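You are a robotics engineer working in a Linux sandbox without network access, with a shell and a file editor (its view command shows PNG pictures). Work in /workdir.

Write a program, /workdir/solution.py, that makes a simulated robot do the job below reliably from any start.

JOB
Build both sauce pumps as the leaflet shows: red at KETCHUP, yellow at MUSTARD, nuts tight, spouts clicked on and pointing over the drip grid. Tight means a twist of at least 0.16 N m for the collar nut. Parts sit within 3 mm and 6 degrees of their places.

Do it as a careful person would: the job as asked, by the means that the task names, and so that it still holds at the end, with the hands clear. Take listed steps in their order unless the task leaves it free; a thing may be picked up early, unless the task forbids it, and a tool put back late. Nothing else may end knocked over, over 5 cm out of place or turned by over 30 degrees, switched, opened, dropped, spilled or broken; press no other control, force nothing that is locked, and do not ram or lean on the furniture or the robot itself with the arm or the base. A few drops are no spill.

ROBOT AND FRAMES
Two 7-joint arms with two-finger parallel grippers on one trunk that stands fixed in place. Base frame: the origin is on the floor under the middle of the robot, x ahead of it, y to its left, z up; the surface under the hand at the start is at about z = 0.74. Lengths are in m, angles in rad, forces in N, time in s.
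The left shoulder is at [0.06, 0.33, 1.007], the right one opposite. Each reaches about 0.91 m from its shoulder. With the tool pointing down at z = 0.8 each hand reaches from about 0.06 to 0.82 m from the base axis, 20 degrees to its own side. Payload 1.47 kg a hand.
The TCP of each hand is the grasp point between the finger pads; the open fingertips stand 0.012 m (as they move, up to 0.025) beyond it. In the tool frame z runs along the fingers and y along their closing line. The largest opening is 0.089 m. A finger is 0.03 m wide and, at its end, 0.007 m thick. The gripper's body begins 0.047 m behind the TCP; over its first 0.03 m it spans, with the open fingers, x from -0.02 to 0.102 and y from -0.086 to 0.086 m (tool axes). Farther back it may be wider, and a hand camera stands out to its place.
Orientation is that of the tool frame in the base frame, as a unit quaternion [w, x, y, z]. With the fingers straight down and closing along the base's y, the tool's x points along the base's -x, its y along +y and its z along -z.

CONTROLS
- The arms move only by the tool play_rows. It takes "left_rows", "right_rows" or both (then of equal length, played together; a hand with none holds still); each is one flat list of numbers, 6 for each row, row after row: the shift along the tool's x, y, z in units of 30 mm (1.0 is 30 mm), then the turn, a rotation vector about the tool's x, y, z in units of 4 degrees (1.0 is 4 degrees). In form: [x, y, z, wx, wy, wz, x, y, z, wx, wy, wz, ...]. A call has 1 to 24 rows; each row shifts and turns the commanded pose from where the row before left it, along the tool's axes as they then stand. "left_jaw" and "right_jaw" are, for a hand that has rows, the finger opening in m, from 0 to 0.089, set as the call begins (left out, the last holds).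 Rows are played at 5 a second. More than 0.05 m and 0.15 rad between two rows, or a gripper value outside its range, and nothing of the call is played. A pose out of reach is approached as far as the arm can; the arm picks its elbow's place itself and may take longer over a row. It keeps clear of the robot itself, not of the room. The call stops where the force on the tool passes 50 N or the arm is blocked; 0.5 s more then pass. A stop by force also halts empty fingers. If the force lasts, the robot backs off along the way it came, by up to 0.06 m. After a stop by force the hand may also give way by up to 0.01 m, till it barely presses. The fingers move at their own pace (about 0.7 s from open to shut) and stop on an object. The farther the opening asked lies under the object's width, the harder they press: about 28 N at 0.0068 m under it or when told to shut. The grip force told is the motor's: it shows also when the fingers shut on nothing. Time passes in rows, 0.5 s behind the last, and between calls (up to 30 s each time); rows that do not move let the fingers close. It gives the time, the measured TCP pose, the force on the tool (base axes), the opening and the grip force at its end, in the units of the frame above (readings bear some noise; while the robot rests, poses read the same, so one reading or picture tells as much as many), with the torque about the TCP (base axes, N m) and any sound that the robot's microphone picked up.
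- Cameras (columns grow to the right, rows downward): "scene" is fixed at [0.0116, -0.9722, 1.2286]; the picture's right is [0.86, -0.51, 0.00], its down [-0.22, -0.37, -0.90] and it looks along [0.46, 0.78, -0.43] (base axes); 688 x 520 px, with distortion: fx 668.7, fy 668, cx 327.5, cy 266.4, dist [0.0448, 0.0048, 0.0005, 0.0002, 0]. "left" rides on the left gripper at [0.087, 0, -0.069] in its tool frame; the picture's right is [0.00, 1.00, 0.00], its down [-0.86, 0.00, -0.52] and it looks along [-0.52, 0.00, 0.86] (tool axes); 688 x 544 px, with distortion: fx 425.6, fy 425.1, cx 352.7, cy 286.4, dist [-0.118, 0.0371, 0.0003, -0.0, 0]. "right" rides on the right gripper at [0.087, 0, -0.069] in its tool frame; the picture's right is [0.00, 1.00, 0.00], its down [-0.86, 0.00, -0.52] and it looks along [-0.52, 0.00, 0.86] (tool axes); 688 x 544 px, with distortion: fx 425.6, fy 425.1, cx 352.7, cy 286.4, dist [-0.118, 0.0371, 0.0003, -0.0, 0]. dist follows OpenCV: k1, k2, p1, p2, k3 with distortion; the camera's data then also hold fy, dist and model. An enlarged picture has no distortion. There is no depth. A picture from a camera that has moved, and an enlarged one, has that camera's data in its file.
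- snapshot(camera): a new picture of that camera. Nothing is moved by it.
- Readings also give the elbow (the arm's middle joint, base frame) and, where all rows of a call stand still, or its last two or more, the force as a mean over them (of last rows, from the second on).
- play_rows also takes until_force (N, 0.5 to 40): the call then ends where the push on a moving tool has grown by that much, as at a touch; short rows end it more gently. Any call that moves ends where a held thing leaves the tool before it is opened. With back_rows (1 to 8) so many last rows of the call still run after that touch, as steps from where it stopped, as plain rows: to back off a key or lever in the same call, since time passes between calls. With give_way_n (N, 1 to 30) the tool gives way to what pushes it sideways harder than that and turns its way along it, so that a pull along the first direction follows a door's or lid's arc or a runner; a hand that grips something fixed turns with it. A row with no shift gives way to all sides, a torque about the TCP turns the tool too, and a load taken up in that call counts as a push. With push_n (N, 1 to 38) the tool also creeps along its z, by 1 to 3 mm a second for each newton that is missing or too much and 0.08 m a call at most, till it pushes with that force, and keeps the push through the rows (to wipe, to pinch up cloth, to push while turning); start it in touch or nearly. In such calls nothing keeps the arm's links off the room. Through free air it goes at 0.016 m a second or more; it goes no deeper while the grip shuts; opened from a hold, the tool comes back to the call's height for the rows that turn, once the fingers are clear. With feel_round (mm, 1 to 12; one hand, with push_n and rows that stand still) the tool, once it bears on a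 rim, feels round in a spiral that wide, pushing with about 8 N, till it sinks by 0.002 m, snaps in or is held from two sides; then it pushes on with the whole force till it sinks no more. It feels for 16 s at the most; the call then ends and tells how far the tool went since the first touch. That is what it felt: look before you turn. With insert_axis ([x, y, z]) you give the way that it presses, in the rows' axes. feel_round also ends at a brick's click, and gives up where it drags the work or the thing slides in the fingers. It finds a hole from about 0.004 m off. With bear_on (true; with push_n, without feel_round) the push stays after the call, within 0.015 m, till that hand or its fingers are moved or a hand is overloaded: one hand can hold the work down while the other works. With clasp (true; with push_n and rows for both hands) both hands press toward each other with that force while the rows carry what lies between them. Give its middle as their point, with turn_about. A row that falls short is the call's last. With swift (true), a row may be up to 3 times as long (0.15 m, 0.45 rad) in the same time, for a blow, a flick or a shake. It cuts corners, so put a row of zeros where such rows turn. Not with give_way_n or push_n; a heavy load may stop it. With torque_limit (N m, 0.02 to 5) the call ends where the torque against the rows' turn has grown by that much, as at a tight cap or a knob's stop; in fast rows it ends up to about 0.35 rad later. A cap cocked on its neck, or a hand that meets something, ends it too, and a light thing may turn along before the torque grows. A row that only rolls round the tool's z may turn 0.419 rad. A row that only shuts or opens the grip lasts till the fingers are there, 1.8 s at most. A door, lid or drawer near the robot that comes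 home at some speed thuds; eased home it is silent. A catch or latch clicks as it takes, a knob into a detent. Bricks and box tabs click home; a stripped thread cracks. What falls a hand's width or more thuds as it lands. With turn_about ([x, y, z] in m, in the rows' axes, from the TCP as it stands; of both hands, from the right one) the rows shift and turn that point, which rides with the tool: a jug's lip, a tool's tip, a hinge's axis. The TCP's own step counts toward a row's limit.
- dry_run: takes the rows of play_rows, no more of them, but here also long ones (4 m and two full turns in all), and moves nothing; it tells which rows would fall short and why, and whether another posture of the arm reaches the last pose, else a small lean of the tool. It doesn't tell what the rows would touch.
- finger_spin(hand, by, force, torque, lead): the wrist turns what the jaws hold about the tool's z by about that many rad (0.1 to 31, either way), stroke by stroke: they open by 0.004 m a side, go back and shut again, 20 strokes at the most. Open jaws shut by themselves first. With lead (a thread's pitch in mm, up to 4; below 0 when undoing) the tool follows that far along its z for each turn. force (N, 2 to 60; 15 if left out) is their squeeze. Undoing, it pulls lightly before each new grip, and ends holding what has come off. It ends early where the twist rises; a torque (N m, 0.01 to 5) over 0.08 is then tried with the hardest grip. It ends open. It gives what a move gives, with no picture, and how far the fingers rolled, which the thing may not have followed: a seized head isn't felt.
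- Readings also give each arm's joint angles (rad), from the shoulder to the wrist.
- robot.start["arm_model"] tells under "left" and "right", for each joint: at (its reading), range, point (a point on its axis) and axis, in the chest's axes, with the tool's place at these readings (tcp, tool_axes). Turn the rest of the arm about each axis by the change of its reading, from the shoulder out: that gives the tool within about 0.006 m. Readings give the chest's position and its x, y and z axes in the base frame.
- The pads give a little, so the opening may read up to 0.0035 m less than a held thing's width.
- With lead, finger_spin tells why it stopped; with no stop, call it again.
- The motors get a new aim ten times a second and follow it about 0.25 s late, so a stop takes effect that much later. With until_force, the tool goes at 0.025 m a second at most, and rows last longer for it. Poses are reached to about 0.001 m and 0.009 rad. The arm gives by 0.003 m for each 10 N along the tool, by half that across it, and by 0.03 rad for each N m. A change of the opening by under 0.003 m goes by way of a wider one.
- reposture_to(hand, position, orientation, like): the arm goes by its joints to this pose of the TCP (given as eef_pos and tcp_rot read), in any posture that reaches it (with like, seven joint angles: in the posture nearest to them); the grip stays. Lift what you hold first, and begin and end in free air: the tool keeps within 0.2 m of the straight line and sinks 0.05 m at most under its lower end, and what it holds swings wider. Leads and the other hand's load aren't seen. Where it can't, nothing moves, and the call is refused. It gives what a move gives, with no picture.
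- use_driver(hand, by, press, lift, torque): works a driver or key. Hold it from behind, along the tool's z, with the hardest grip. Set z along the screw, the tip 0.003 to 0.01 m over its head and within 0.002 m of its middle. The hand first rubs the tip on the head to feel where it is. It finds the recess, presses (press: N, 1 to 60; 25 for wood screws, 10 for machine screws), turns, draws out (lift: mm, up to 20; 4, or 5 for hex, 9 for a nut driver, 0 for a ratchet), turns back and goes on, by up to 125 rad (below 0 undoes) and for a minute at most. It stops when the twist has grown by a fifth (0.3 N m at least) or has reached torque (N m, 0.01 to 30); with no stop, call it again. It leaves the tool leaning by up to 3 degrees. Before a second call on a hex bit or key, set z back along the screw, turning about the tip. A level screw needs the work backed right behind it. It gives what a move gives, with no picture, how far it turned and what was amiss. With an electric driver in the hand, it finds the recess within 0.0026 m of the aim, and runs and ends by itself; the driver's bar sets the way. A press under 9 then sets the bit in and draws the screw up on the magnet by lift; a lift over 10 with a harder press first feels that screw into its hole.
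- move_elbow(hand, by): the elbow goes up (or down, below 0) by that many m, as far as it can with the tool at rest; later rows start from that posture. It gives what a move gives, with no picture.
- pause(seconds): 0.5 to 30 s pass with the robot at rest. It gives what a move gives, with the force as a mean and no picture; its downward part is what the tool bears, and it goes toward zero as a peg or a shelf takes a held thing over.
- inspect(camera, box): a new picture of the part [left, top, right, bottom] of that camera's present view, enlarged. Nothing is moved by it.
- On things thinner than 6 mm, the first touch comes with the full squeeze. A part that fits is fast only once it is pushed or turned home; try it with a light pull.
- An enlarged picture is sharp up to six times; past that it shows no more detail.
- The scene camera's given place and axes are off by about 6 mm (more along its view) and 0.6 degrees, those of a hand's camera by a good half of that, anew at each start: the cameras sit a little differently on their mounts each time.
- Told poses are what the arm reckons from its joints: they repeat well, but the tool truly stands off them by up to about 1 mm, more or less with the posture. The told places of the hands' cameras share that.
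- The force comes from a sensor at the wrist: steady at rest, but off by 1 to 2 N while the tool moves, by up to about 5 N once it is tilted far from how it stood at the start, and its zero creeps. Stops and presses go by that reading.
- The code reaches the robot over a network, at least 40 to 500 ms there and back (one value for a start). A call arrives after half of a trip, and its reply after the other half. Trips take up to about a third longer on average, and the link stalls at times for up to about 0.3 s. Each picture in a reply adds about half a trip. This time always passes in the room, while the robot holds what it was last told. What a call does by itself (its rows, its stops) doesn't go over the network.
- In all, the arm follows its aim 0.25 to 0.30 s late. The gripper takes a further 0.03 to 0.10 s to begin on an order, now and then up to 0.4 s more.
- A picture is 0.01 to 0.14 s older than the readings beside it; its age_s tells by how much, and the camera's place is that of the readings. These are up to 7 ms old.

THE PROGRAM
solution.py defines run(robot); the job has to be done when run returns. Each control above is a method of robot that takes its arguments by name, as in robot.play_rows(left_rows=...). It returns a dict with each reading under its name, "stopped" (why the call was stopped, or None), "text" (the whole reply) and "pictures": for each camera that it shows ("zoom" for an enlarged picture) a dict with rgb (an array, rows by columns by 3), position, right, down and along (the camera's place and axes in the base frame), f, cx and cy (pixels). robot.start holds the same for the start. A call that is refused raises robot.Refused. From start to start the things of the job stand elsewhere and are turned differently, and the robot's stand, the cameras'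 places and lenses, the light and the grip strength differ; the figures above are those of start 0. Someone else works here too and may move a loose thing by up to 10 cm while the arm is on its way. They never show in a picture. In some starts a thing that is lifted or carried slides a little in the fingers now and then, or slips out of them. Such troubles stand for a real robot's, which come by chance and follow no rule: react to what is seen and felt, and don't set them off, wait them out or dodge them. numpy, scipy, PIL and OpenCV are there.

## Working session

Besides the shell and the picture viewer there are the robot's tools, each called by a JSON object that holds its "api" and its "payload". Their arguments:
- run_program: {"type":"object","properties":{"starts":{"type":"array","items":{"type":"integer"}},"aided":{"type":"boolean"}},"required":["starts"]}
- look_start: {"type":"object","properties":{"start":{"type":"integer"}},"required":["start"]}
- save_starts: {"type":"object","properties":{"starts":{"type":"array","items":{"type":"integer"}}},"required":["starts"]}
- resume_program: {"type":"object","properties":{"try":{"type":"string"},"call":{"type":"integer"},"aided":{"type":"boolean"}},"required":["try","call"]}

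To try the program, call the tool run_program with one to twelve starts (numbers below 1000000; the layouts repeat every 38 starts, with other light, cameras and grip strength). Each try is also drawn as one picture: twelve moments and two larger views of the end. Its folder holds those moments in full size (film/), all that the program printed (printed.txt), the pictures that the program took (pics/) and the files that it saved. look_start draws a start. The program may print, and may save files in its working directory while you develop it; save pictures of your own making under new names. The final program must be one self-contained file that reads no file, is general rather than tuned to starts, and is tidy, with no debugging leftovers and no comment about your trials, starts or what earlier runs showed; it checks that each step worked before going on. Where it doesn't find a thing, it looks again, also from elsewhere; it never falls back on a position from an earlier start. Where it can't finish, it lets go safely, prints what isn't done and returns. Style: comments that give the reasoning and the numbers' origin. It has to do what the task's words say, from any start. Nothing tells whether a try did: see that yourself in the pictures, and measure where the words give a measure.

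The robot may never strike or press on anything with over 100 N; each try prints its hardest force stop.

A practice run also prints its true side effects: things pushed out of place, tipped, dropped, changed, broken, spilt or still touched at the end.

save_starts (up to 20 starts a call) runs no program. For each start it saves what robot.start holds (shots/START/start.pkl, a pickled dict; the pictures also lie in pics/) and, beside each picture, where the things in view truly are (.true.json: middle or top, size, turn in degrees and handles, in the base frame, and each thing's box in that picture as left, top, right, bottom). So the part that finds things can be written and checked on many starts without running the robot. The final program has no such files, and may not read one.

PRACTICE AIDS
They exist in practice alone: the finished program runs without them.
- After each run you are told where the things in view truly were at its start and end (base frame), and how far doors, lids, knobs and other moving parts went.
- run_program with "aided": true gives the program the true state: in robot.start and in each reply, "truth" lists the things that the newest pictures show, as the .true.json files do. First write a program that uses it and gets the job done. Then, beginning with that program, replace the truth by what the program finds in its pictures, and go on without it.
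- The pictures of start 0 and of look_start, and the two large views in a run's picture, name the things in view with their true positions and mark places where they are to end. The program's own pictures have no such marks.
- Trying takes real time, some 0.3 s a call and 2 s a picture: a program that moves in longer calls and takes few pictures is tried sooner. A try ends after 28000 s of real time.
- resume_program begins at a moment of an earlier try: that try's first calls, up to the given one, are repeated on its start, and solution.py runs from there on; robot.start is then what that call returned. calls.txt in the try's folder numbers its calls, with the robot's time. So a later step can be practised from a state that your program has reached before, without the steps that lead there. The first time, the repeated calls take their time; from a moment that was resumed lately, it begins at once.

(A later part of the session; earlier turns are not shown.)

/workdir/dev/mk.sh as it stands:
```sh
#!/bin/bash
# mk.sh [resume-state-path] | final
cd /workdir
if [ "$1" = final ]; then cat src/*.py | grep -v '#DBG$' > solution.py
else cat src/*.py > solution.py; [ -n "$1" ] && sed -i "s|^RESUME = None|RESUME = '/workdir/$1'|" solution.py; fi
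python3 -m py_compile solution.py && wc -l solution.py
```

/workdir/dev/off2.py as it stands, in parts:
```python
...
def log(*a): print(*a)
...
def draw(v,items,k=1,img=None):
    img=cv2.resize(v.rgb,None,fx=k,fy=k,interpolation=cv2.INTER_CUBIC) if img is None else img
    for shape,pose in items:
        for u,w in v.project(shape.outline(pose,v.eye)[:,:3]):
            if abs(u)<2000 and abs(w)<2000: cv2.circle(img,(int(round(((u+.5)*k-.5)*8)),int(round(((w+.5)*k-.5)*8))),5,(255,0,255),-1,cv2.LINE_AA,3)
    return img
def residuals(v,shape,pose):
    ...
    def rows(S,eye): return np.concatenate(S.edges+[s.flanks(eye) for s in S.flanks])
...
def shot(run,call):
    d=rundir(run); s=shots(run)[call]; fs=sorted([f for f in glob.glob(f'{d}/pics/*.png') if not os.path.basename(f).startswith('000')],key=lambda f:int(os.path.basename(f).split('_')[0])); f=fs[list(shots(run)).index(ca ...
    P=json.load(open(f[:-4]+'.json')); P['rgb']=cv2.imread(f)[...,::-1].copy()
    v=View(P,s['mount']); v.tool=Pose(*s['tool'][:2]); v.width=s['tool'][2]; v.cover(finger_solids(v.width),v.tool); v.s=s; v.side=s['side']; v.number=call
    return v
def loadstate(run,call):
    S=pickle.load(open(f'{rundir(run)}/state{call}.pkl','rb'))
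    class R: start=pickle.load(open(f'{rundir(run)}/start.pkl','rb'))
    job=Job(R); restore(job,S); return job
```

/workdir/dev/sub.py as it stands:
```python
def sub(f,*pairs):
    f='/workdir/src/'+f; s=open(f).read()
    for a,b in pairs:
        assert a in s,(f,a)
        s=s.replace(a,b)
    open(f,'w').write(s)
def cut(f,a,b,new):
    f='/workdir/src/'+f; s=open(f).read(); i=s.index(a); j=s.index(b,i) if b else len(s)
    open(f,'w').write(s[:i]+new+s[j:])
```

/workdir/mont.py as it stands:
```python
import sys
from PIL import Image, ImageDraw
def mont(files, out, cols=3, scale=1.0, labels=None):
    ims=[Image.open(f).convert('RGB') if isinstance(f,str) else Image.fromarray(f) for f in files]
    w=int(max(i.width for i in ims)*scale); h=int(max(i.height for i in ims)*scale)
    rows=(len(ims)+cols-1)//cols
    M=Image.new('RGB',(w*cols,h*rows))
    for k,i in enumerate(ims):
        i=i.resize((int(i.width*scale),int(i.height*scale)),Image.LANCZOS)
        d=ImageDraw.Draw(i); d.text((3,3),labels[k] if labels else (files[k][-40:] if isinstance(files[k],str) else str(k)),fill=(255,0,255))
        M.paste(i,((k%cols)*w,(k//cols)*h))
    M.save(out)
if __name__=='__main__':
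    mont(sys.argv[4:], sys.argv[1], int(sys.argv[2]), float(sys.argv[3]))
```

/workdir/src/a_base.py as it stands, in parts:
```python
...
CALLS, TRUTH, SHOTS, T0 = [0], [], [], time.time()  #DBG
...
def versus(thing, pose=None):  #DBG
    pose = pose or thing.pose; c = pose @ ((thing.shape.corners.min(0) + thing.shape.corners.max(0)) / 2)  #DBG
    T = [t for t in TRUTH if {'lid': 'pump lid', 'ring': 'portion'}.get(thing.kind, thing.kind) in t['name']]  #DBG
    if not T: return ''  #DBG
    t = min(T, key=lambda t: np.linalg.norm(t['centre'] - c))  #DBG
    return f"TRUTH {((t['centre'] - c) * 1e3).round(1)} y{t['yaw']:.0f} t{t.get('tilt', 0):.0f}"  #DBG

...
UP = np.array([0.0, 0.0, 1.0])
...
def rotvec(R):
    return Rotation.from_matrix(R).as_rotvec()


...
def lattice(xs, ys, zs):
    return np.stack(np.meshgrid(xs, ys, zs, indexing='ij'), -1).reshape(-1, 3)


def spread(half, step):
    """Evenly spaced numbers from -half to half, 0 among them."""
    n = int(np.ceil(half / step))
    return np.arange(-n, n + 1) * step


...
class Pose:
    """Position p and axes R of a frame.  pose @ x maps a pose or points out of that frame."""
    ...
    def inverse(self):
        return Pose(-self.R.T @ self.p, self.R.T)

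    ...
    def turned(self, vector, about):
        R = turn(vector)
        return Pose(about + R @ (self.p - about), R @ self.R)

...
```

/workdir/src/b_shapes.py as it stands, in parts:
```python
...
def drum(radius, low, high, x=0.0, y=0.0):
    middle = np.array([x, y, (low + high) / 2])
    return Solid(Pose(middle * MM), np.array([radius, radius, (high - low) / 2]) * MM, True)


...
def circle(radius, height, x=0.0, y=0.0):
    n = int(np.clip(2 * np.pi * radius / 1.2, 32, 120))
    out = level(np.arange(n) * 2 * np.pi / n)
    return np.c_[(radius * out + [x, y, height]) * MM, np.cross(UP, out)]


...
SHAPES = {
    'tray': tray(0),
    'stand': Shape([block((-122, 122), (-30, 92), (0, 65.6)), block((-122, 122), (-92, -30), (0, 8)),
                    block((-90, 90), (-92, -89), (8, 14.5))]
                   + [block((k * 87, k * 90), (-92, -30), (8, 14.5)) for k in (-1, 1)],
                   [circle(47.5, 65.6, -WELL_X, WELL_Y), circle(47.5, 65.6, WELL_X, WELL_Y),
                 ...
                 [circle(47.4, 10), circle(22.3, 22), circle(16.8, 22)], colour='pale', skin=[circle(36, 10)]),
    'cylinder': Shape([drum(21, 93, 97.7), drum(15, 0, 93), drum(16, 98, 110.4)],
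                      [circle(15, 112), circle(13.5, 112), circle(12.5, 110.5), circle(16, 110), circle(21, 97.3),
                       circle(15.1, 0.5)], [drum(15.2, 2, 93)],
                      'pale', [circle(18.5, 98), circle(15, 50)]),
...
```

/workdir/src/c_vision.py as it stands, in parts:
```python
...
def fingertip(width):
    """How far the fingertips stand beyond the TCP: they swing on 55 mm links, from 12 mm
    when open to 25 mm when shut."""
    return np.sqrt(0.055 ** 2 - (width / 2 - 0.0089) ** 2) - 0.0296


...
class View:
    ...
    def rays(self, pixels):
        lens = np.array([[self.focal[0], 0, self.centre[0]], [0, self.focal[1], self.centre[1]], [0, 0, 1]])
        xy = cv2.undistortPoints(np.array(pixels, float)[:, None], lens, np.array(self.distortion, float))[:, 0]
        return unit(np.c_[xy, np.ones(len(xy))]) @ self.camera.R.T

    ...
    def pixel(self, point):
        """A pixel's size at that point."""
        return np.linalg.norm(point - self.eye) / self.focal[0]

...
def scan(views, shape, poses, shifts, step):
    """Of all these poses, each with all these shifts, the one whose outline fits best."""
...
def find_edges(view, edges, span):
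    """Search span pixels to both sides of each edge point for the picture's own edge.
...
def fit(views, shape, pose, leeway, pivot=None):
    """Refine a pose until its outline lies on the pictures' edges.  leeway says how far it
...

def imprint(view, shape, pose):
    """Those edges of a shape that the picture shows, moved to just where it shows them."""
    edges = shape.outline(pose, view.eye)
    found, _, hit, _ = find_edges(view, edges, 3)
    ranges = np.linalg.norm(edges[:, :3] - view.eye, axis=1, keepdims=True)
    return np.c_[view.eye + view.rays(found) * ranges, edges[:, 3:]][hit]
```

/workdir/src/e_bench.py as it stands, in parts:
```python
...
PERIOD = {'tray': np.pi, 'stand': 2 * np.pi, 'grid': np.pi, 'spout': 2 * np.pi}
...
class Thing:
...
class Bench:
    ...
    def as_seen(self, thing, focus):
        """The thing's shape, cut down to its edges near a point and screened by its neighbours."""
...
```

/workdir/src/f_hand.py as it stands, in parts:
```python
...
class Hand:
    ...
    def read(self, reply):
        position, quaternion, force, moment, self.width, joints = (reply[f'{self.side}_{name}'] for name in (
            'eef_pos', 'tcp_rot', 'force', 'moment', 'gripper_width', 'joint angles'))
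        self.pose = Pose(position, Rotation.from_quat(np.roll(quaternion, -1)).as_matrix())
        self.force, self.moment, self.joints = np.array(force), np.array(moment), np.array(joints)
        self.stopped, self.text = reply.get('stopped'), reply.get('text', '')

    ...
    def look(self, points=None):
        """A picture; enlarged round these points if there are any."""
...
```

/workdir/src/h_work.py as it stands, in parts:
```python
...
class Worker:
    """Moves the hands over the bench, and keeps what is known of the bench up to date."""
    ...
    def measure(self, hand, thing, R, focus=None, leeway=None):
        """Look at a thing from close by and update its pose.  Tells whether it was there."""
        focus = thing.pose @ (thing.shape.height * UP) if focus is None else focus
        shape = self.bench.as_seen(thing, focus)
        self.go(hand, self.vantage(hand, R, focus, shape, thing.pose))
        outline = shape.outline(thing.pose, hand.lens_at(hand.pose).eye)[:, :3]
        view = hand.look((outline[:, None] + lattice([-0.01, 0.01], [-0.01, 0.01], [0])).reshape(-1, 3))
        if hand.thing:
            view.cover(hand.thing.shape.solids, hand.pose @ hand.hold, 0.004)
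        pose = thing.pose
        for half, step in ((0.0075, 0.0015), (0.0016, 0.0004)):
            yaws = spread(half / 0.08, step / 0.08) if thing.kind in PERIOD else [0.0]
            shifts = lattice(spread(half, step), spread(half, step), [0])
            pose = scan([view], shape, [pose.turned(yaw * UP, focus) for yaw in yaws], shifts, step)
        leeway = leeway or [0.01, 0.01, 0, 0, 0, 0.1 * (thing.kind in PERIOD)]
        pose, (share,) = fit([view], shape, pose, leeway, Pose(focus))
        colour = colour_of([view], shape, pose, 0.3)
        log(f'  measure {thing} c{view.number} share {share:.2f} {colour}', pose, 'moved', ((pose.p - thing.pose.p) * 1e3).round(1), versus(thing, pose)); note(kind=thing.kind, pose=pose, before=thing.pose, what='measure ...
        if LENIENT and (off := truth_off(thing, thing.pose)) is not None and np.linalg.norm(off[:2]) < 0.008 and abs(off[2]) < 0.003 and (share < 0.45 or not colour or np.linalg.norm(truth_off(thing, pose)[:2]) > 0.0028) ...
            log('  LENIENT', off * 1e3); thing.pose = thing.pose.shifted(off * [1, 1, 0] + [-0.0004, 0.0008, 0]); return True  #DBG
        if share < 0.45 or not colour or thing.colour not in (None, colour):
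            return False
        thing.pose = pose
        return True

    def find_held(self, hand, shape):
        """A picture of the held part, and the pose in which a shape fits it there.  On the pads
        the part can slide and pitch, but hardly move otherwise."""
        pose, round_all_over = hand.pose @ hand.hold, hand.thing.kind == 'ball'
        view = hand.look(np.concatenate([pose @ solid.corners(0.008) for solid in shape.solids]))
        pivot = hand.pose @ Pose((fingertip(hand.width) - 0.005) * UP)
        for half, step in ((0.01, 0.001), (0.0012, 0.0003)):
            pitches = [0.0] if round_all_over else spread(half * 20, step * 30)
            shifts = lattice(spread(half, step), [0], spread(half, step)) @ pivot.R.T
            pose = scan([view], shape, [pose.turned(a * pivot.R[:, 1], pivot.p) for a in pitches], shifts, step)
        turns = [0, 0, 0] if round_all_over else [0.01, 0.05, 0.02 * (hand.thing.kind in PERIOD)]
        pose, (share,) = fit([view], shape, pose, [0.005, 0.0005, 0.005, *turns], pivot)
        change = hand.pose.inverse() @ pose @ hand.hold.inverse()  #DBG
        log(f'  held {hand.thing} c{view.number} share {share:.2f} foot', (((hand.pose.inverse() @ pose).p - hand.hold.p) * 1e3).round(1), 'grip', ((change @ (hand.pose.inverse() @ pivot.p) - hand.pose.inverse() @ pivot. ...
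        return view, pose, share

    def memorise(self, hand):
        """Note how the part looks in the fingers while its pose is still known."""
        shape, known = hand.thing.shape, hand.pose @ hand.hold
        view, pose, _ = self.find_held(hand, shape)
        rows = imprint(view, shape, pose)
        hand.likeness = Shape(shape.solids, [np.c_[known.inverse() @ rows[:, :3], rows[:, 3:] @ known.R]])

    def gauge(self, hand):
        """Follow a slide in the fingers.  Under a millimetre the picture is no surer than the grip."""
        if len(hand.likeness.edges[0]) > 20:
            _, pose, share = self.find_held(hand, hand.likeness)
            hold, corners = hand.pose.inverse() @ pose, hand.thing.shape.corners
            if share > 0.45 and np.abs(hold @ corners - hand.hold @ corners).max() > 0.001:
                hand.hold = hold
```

View /workdir/tmp.png

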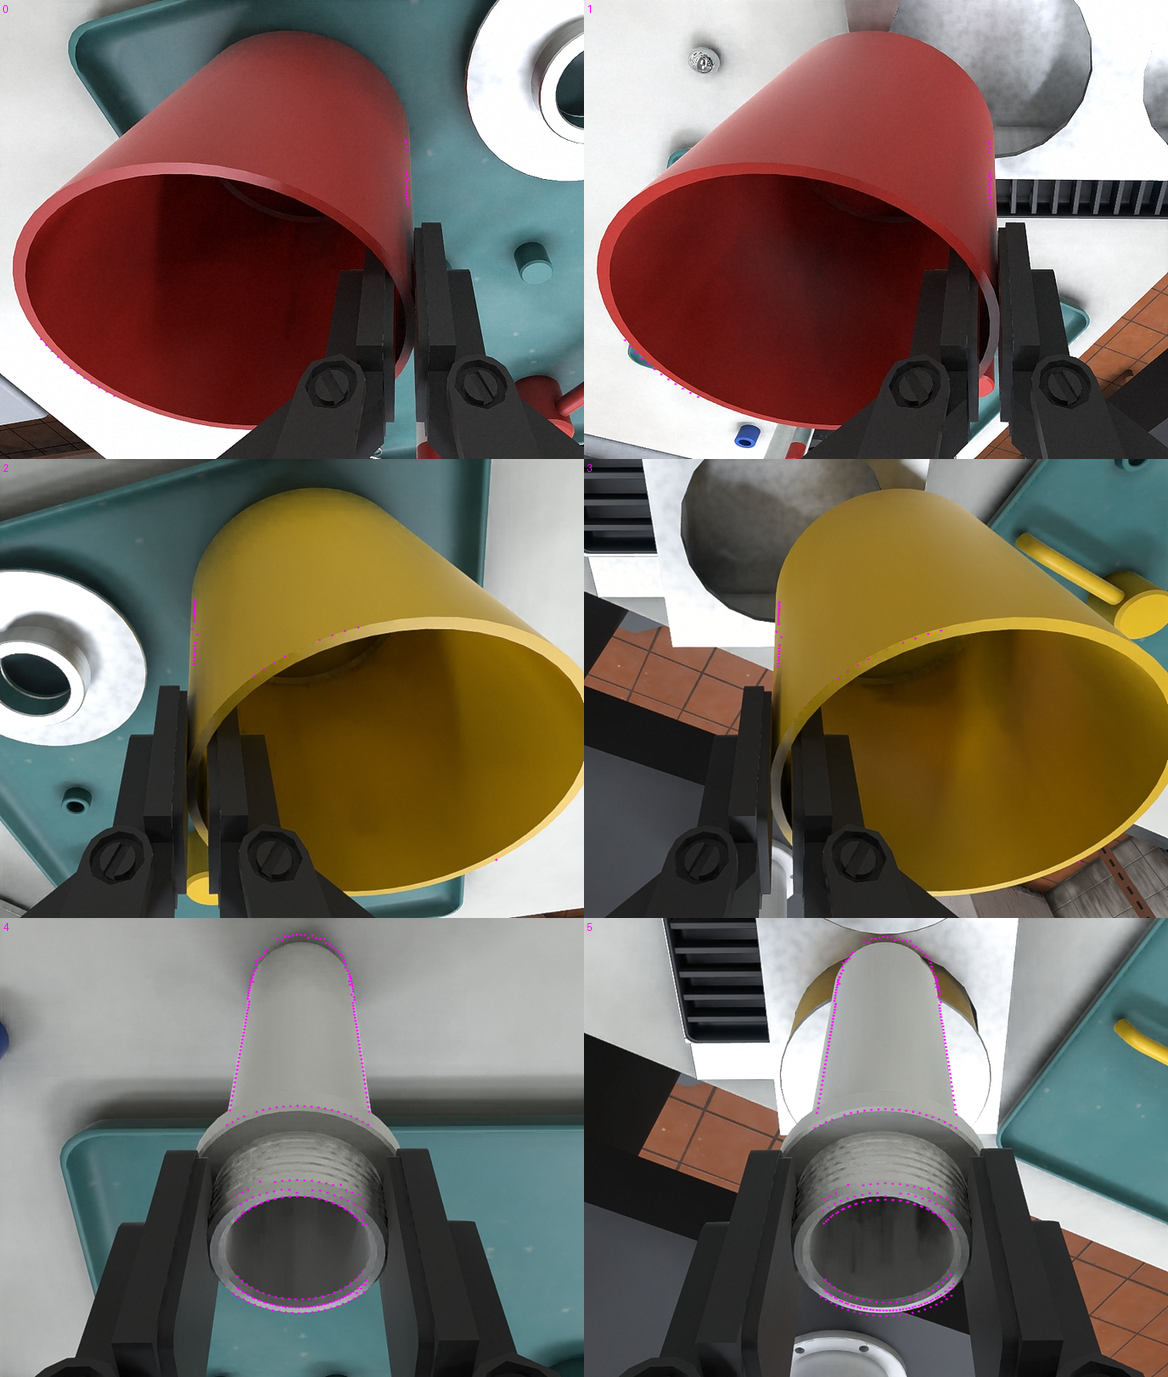

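```bash
cd /workdir; python3 - <<'EOF'
exec(open('dev/sub.py').read())
cut('c_vision.py',"def imprint(",None,'''class Likeness:
    """The edges of a held part just where one picture showed them.  pose fits the shape to
    that picture; known is where the part was, and the frame in which they are kept."""

    def __init__(self, view, shape, pose, known):
        edges = shape.outline(pose, view.eye)
        found, _, hit, _ = find_edges(view, edges, 3)
        points = view.eye + view.rays(found) * np.linalg.norm(edges[:, :3] - view.eye, axis=1, keepdims=True)
        self.rows = np.c_[known.inverse() @ points, edges[:, 3:] @ known.R][hit]

    def outline(self, pose, eye):
        return np.c_[pose @ self.rows[:, :3], self.rows[:, 3:] @ pose.R.T]
''')
cut('h_work.py',"    def find_held(",None,'''    def find_held(self, hand, shape):
        """A picture of the held part, the pose in which a shape fits it there, and how well.
        On the pads the part can slide and pitch, but hardly move otherwise."""
        before, kind = hand.pose @ hand.hold, hand.thing.kind
        view = hand.look(np.concatenate([before @ solid.corners(0.008) for solid in hand.thing.shape.solids]))
        pivot, pose = hand.pose @ Pose((fingertip(hand.width) - 0.005) * UP), before
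        for half, step in ((0.01, 0.001), (0.0012, 0.0003)):
            pitches = [0.0] if kind == 'ball' else spread(half * 20, step * 20)
            shifts = lattice(spread(half, step), [0], spread(half, step)) @ pivot.R.T
            pose = scan([view], shape, [pose.turned(a * pivot.R[:, 1], pivot.p) for a in pitches], shifts, step)
        leeway = [0.005, 0.0005, 0.005] + ([0, 0, 0] if kind == 'ball' else [0.01, 0.05, 0.02 * (kind in PERIOD)])
        kept, slid = (fit([view], shape, start, leeway, pivot) for start in (before, pose))
        pose, (share,) = slid if slid[1] > kept[1] + 0.1 else kept
        change = hand.pose.inverse() @ pose @ hand.hold.inverse()  #DBG
        log(f'  held {hand.thing} c{view.number} share {kept[1][0]:.2f}/{slid[1][0]:.2f} foot', (((hand.pose.inverse() @ pose).p - hand.hold.p) * 1e3).round(1), 'grip', ((change @ (hand.pose.inverse() @ pivot.p) - hand.pose.inverse() @ pivot.p) * 1e3).round(1), 'turn', np.degrees(rotvec(change.R)).round(1), 'fit', versus(hand.thing, pose), 'dead', versus(hand.thing, hand.pose @ hand.hold)); note(kind=hand.thing.kind, pose=pose, before=hand.pose @ hand.hold, what='ref' if shape is hand.thing.shape else 'gauge', share=share)  #DBG
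        return view, pose, share

    def memorise(self, hand):
        """Note how the part looks in the fingers while its pose is still known."""
        view, pose, _ = self.find_held(hand, hand.thing.shape)
        hand.likeness = Likeness(view, hand.thing.shape, pose, hand.pose @ hand.hold)

    def gauge(self, hand):
        """Follow a slide in the fingers.  Under 1.5 mm the picture is no surer than the grip."""
        if len(hand.likeness.rows) > 20:
            _, pose, share = self.find_held(hand, hand.likeness)
            hold, corners = hand.pose.inverse() @ pose, hand.thing.shape.corners
            if share > 0.45 and np.abs(hold @ corners - hand.hold @ corners).max() > 0.0015:
                hand.hold = hold
''')
sub('h_work.py',("""        pose = thing.pose
        for half, step in ((0.0075, 0.0015), (0.0016, 0.0004)):
            yaws = spread(half / 0.08, step / 0.08) if thing.kind in PERIOD else [0.0]
""","""        pose = thing.pose
        # Round parts are searched finely throughout: their rims lie close enough to be mixed up.
        for half, step in ((0.0075, 0.0015), (0.0016, 0.0004)) if thing.kind in PERIOD else ((0.0075, 0.0003),):
            yaws = spread(half / 0.08, step / 0.08) if thing.kind in PERIOD else [0.0]
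"""))
EOF
cat > dev/t15.py <<'EOF'
exec(open('/workdir/dev/off2.py').read())
ims=[]
for c in (238,265,422):
    v=shot('023',c); P=Pose(*v.s['before']); shape=SHAPES['cylinder']
    if c==265: shape=loadstate('023',234).bench.as_seen(Thing('cylinder',P),P.p+0.112*UP)
    for half, step in ((0.0075, 0.0003),):
        P=scan([v],shape,[P],lattice(spread(half, step), spread(half, step), [0]),step)
    P,q=fit([v],shape,P,[.01,.01,0,0,0,0]); print(c,P,q,v.pixel(P.p+.1*UP)*1e3,residuals(v,shape,P))
    ims.append(draw(v,[(shape,P)]))
mont(ims[1:2],'tmp.png',1,1.5)
class H: pass
W=Worker.__new__(Worker)
for kind,cs in (('jar',(122,132)),('jar',(154,164)),('lid',(185,193)),('lid',(215,224)),('cylinder',(246,254)),('cylinder',(429,438,454,470))):
    h=H(); h.thing=Thing(kind,Pose())
    for k,c in enumerate(cs):
        v=shot('023',c); TRUTH[:]=[]; h.pose=v.tool; h.width=v.width; h.look=lambda p,v=v:v
        note=lambda **k:0
        if k==0: h.hold=v.tool.inverse()@Pose(*v.s['before']); W.memorise(h)
        else: W.gauge(h)
EOF
time python3 dev/t15.py
```

```text
238 [735.8 -388.7 740.0 y0.0 t0.0] [0.8512] 0.14454351454900605 +0.09±0.13(78/78) -0.09±0.16(70/70) +0.07±0.08(65/65) +0.23±0.25(79/83) +0.02±0.10(71/80) -0.06±0.30(40/42) +0.35±0.14(65/66)
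265 [522.2 -135.3 771.0 y28.1 t0.0] [0.8864] 0.13427689286347458 +0.00±0.04(59/78) +0.08±0.04(70/70) +0.10±0.08(65/65) +0.19±0.18(83/83) +0.02±0.11(105/109) - -
422 [514.5 236.9 744.0 y0.0 t0.0] [0.8755] 0.13167058709366256 +0.08±0.12(78/78) +0.01±0.15(70/70) +0.08±0.14(65/65) +0.02±0.26(75/83) +0.03±0.07(79/79) +0.05±0.31(20/23) +0.37±0.26(62/68)
  held jar c122 share 0.28/0.92 foot [-2.6 -0.5  1.1] grip [-2.1  0.2  1.5] turn [ 0.5 -0.4 -0. ] fit  dead 
  held jar c132 share 0.95/0.94 foot [0.2 0.2 0.2] grip [ 0.2 -0.   0.1] turn [-0.2  0.   0. ] fit  dead 
  held jar c154 share 0.35/0.91 foot [-1.6 -0.3  1.1] grip [-1.1 -1.   1.5] turn [-0.5 -0.4  0. ] fit  dead 
  held jar c164 share 0.92/0.92 foot [ 1.2 -0.4 -0.2] grip [ 0.8 -0.2 -0.3] turn [ 0.1  0.2 -0. ] fit  dead 
  held lid c185 share 0.71/0.66 foot [-0.  -0.6  0. ] grip [-0.  -0.5  0. ] turn [0.3 0.  0. ] fit  dead 
  held lid c193 share 0.91/0.91 foot [-0.2  0.3  0. ] grip [-0.2  0.3  0. ] turn [-0.  0. -0.] fit  dead 
  held lid c215 share 0.89/0.89 foot [-0.1  0.2  0. ] grip [-0.1  0.2  0. ] turn [-0.2 -0.1 -0. ] fit  dead 
  held lid c224 share 0.97/0.97 foot [0.2 0.2 0.1] grip [0.2 0.2 0.1] turn [ 0.   0.1 -0. ] fit  dead 
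  held cylinder c246 share 0.73/0.79 foot [-0.1  0.3  0.2] grip [-0.  -0.3  0.2] turn [-0.3 -0.   0. ] fit  dead 
  held cylinder c254 share 0.61/0.81 foot [ 0.7 -0.2  0.2] grip [ 0.5 -0.6  0.2] turn [-0.2  0.1 -0. ] fit  dead 
  held cylinder c429 share 0.68/0.68 foot [ 0.3  0.5 -0.2] grip [ 0.2 -0.3 -0.2] turn [-0.5  0.1  0. ] fit  dead 
  held cylinder c438 share 0.90/0.83 foot [ 0.6  0.3 -0.3] grip [ 0.4  0.6 -0.3] turn [ 0.2  0.1 -0. ] fit  dead 
  held cylinder c454 share 0.54/0.82 foot [ 7.7  0.3 -1.2] grip [ 0.2  0.5 -0.9] turn [0.1 4.1 0. ] fit  dead 
  held cylinder c470 share 0.79/0.92 foot [-1.8  0.5 -0.8] grip [ 1.  0. -1.] turn [-0.3 -1.5  0. ] fit  dead 
real	0m3.768s
user	0m3.723s
sys	0m0.240s
```

View /workdir/tmp.png

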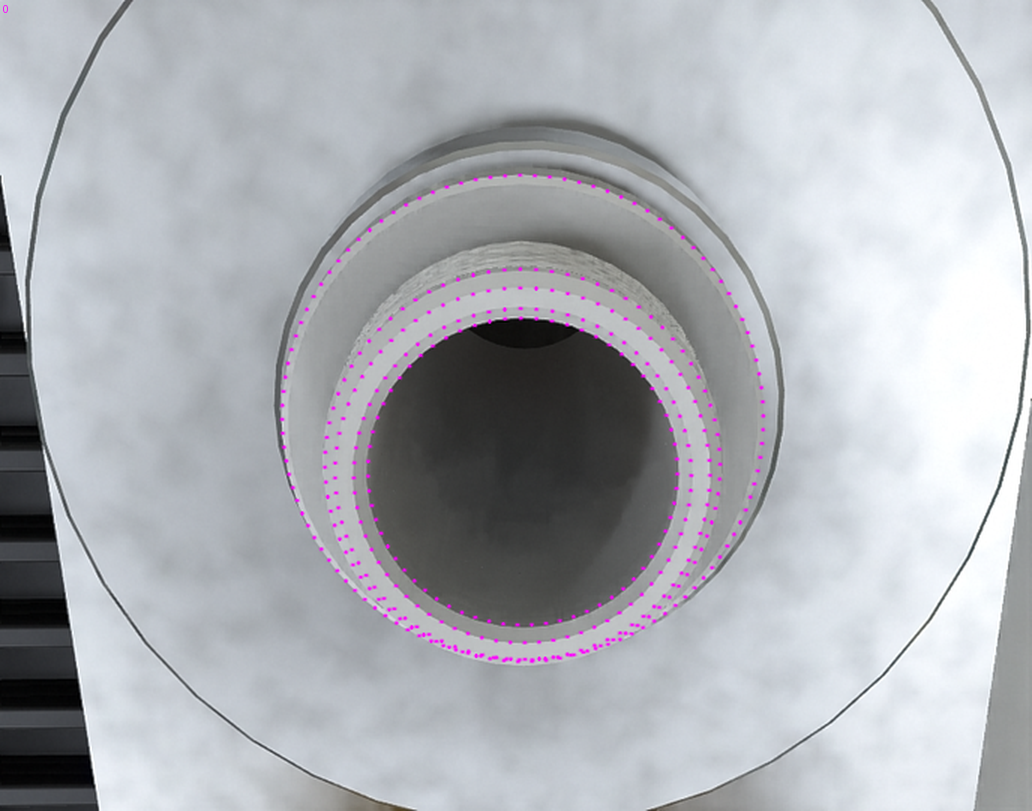

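```bash
cd /workdir; python3 - <<'EOF'
exec(open('dev/sub.py').read())
sub('b_shapes.py',("drum(15, 0, 93), drum(16, 98, 110.4)]","drum(15.4, 1, 93), drum(16, 98, 110.4)]"),("circle(15.1, 0.5)], [drum(15.2, 2, 93)]","circle(15.4, 1.5)], [drum(15.5, 2, 93)]"))
EOF
cat dev/t8.py | head -30; time python3 dev/t8.py 0 3 17 2>&1 | grep -i "cylinder\|miss" | cut -c1-200; dev/mk.sh
```

```text
exec(open('/workdir/dev/off2.py').read())
import io
NAME={'stand':'stand','grid':'grid','jar':'jar','lid':'pump lid','plunger':'plunger','ring':'portion','cylinder':'cyl','spring':'spring','ball':'ball'}
ims=[]
for s in [int(a) for a in sys.argv[1:]]:
    buf=[]; log=lambda *a: buf.append(' '.join(str(x) for x in a))
    T=runtruth(s); vs=calviews(s,'survey'); t0=time.time()
    B=Bench(); lo,hi=(0.15,-0.85),(1.05,0.68)
    coarse,fine=Plan(vs,lo,hi,0.0024),Plan(vs,lo,hi,0.0012)
    L=find_leaflet(vs); B.things.append(L); t1=time.time()
    B.detect(coarse,'tray',2)
    err=[]
    for k,n in WANTED.items():
        got=B.detect(coarse if k in('stand','grid','jar') else fine,k,n)
        if len(got)<n: err.append(f'MISSING {k}')
        for g in got:
            if k in NAME:
                t=min([t for t in T if NAME[k] in t['name']],key=lambda t:apart(tfoot(t),g.pose.p)); e=apart(np.array(t['centre']),g.pose.p)*1e3
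                if e>3 or (k=='stand' and abs(wrap(g.pose.yaw-np.radians(t['yaw'])))>.03): err.append(f'{k} {e:.0f} {g.pose}')
    print(s,f'{t1-t0:.0f}s {time.time()-t0:.0f}s',err,len(B.all('tray')),re.sub(' +',' ',' '.join(b for b in buf if re.search('tray|cyl|spring|ball',b))).replace('0.','.'))
    res=0.003
    X,Y=np.meshgrid(np.arange(1.2,0.15,-res),np.arange(0.7,-0.85,-res),indexing='ij'); G=np.stack([X,Y,X*0+0.742],-1)
    best=np.full(X.shape,9.0); out=np.zeros(X.shape+(3,),np.uint8)
    for v in vs:
        img,ok=v.sample(v.project(G)); d=np.linalg.norm(G[...,:2]-v.eye[:2],axis=2); d[~ok|(d>0.5)]=10
        m=d<best; out[m]=img[m]; best[m]=d[m]
    d=sideways(G,B.columns()); out[(np.abs(d)<0.0014).any(-1)]=(255,0,255)
    cv2.imwrite(f'v/det{s}.png',out[...,::-1])
0 1s 15s [] 2  tray .79/.88 .80/.83 .00/.55 .00/.54 cylinder .80/.77 .78/.77 .35/.28 .29/.28 spring .85/.69 .91/.53 .29/.56 .30/.52 ball .92/.62 .74/.44 .46/.37 .45/.36
3 1s 26s [] 2  tray .75/.85 .60/.82 .45/.51 .47/.34 cylinder .77/.84 .74/.73 .24/.27 .00/.28 spring .78/.55 .82/.45 .44/.39 .24/.38 ball .77/.51 .68/.35 .23/.21 .00/.23
17 1s 15s ['MISSING jar'] 2  tray .77/.88 .76/.81 .00/.59 .00/.58 cylinder .78/.80 .75/.77 .24/.31 .17/.29 spring .80/.59 .78/.57 .41/.52 .34/.37 ball .86/.57 .70/.49 .42/.23 .43/.23
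1746 solution.py
real	1m1.143s
user	0m59.599s
sys	0m4.146s
```

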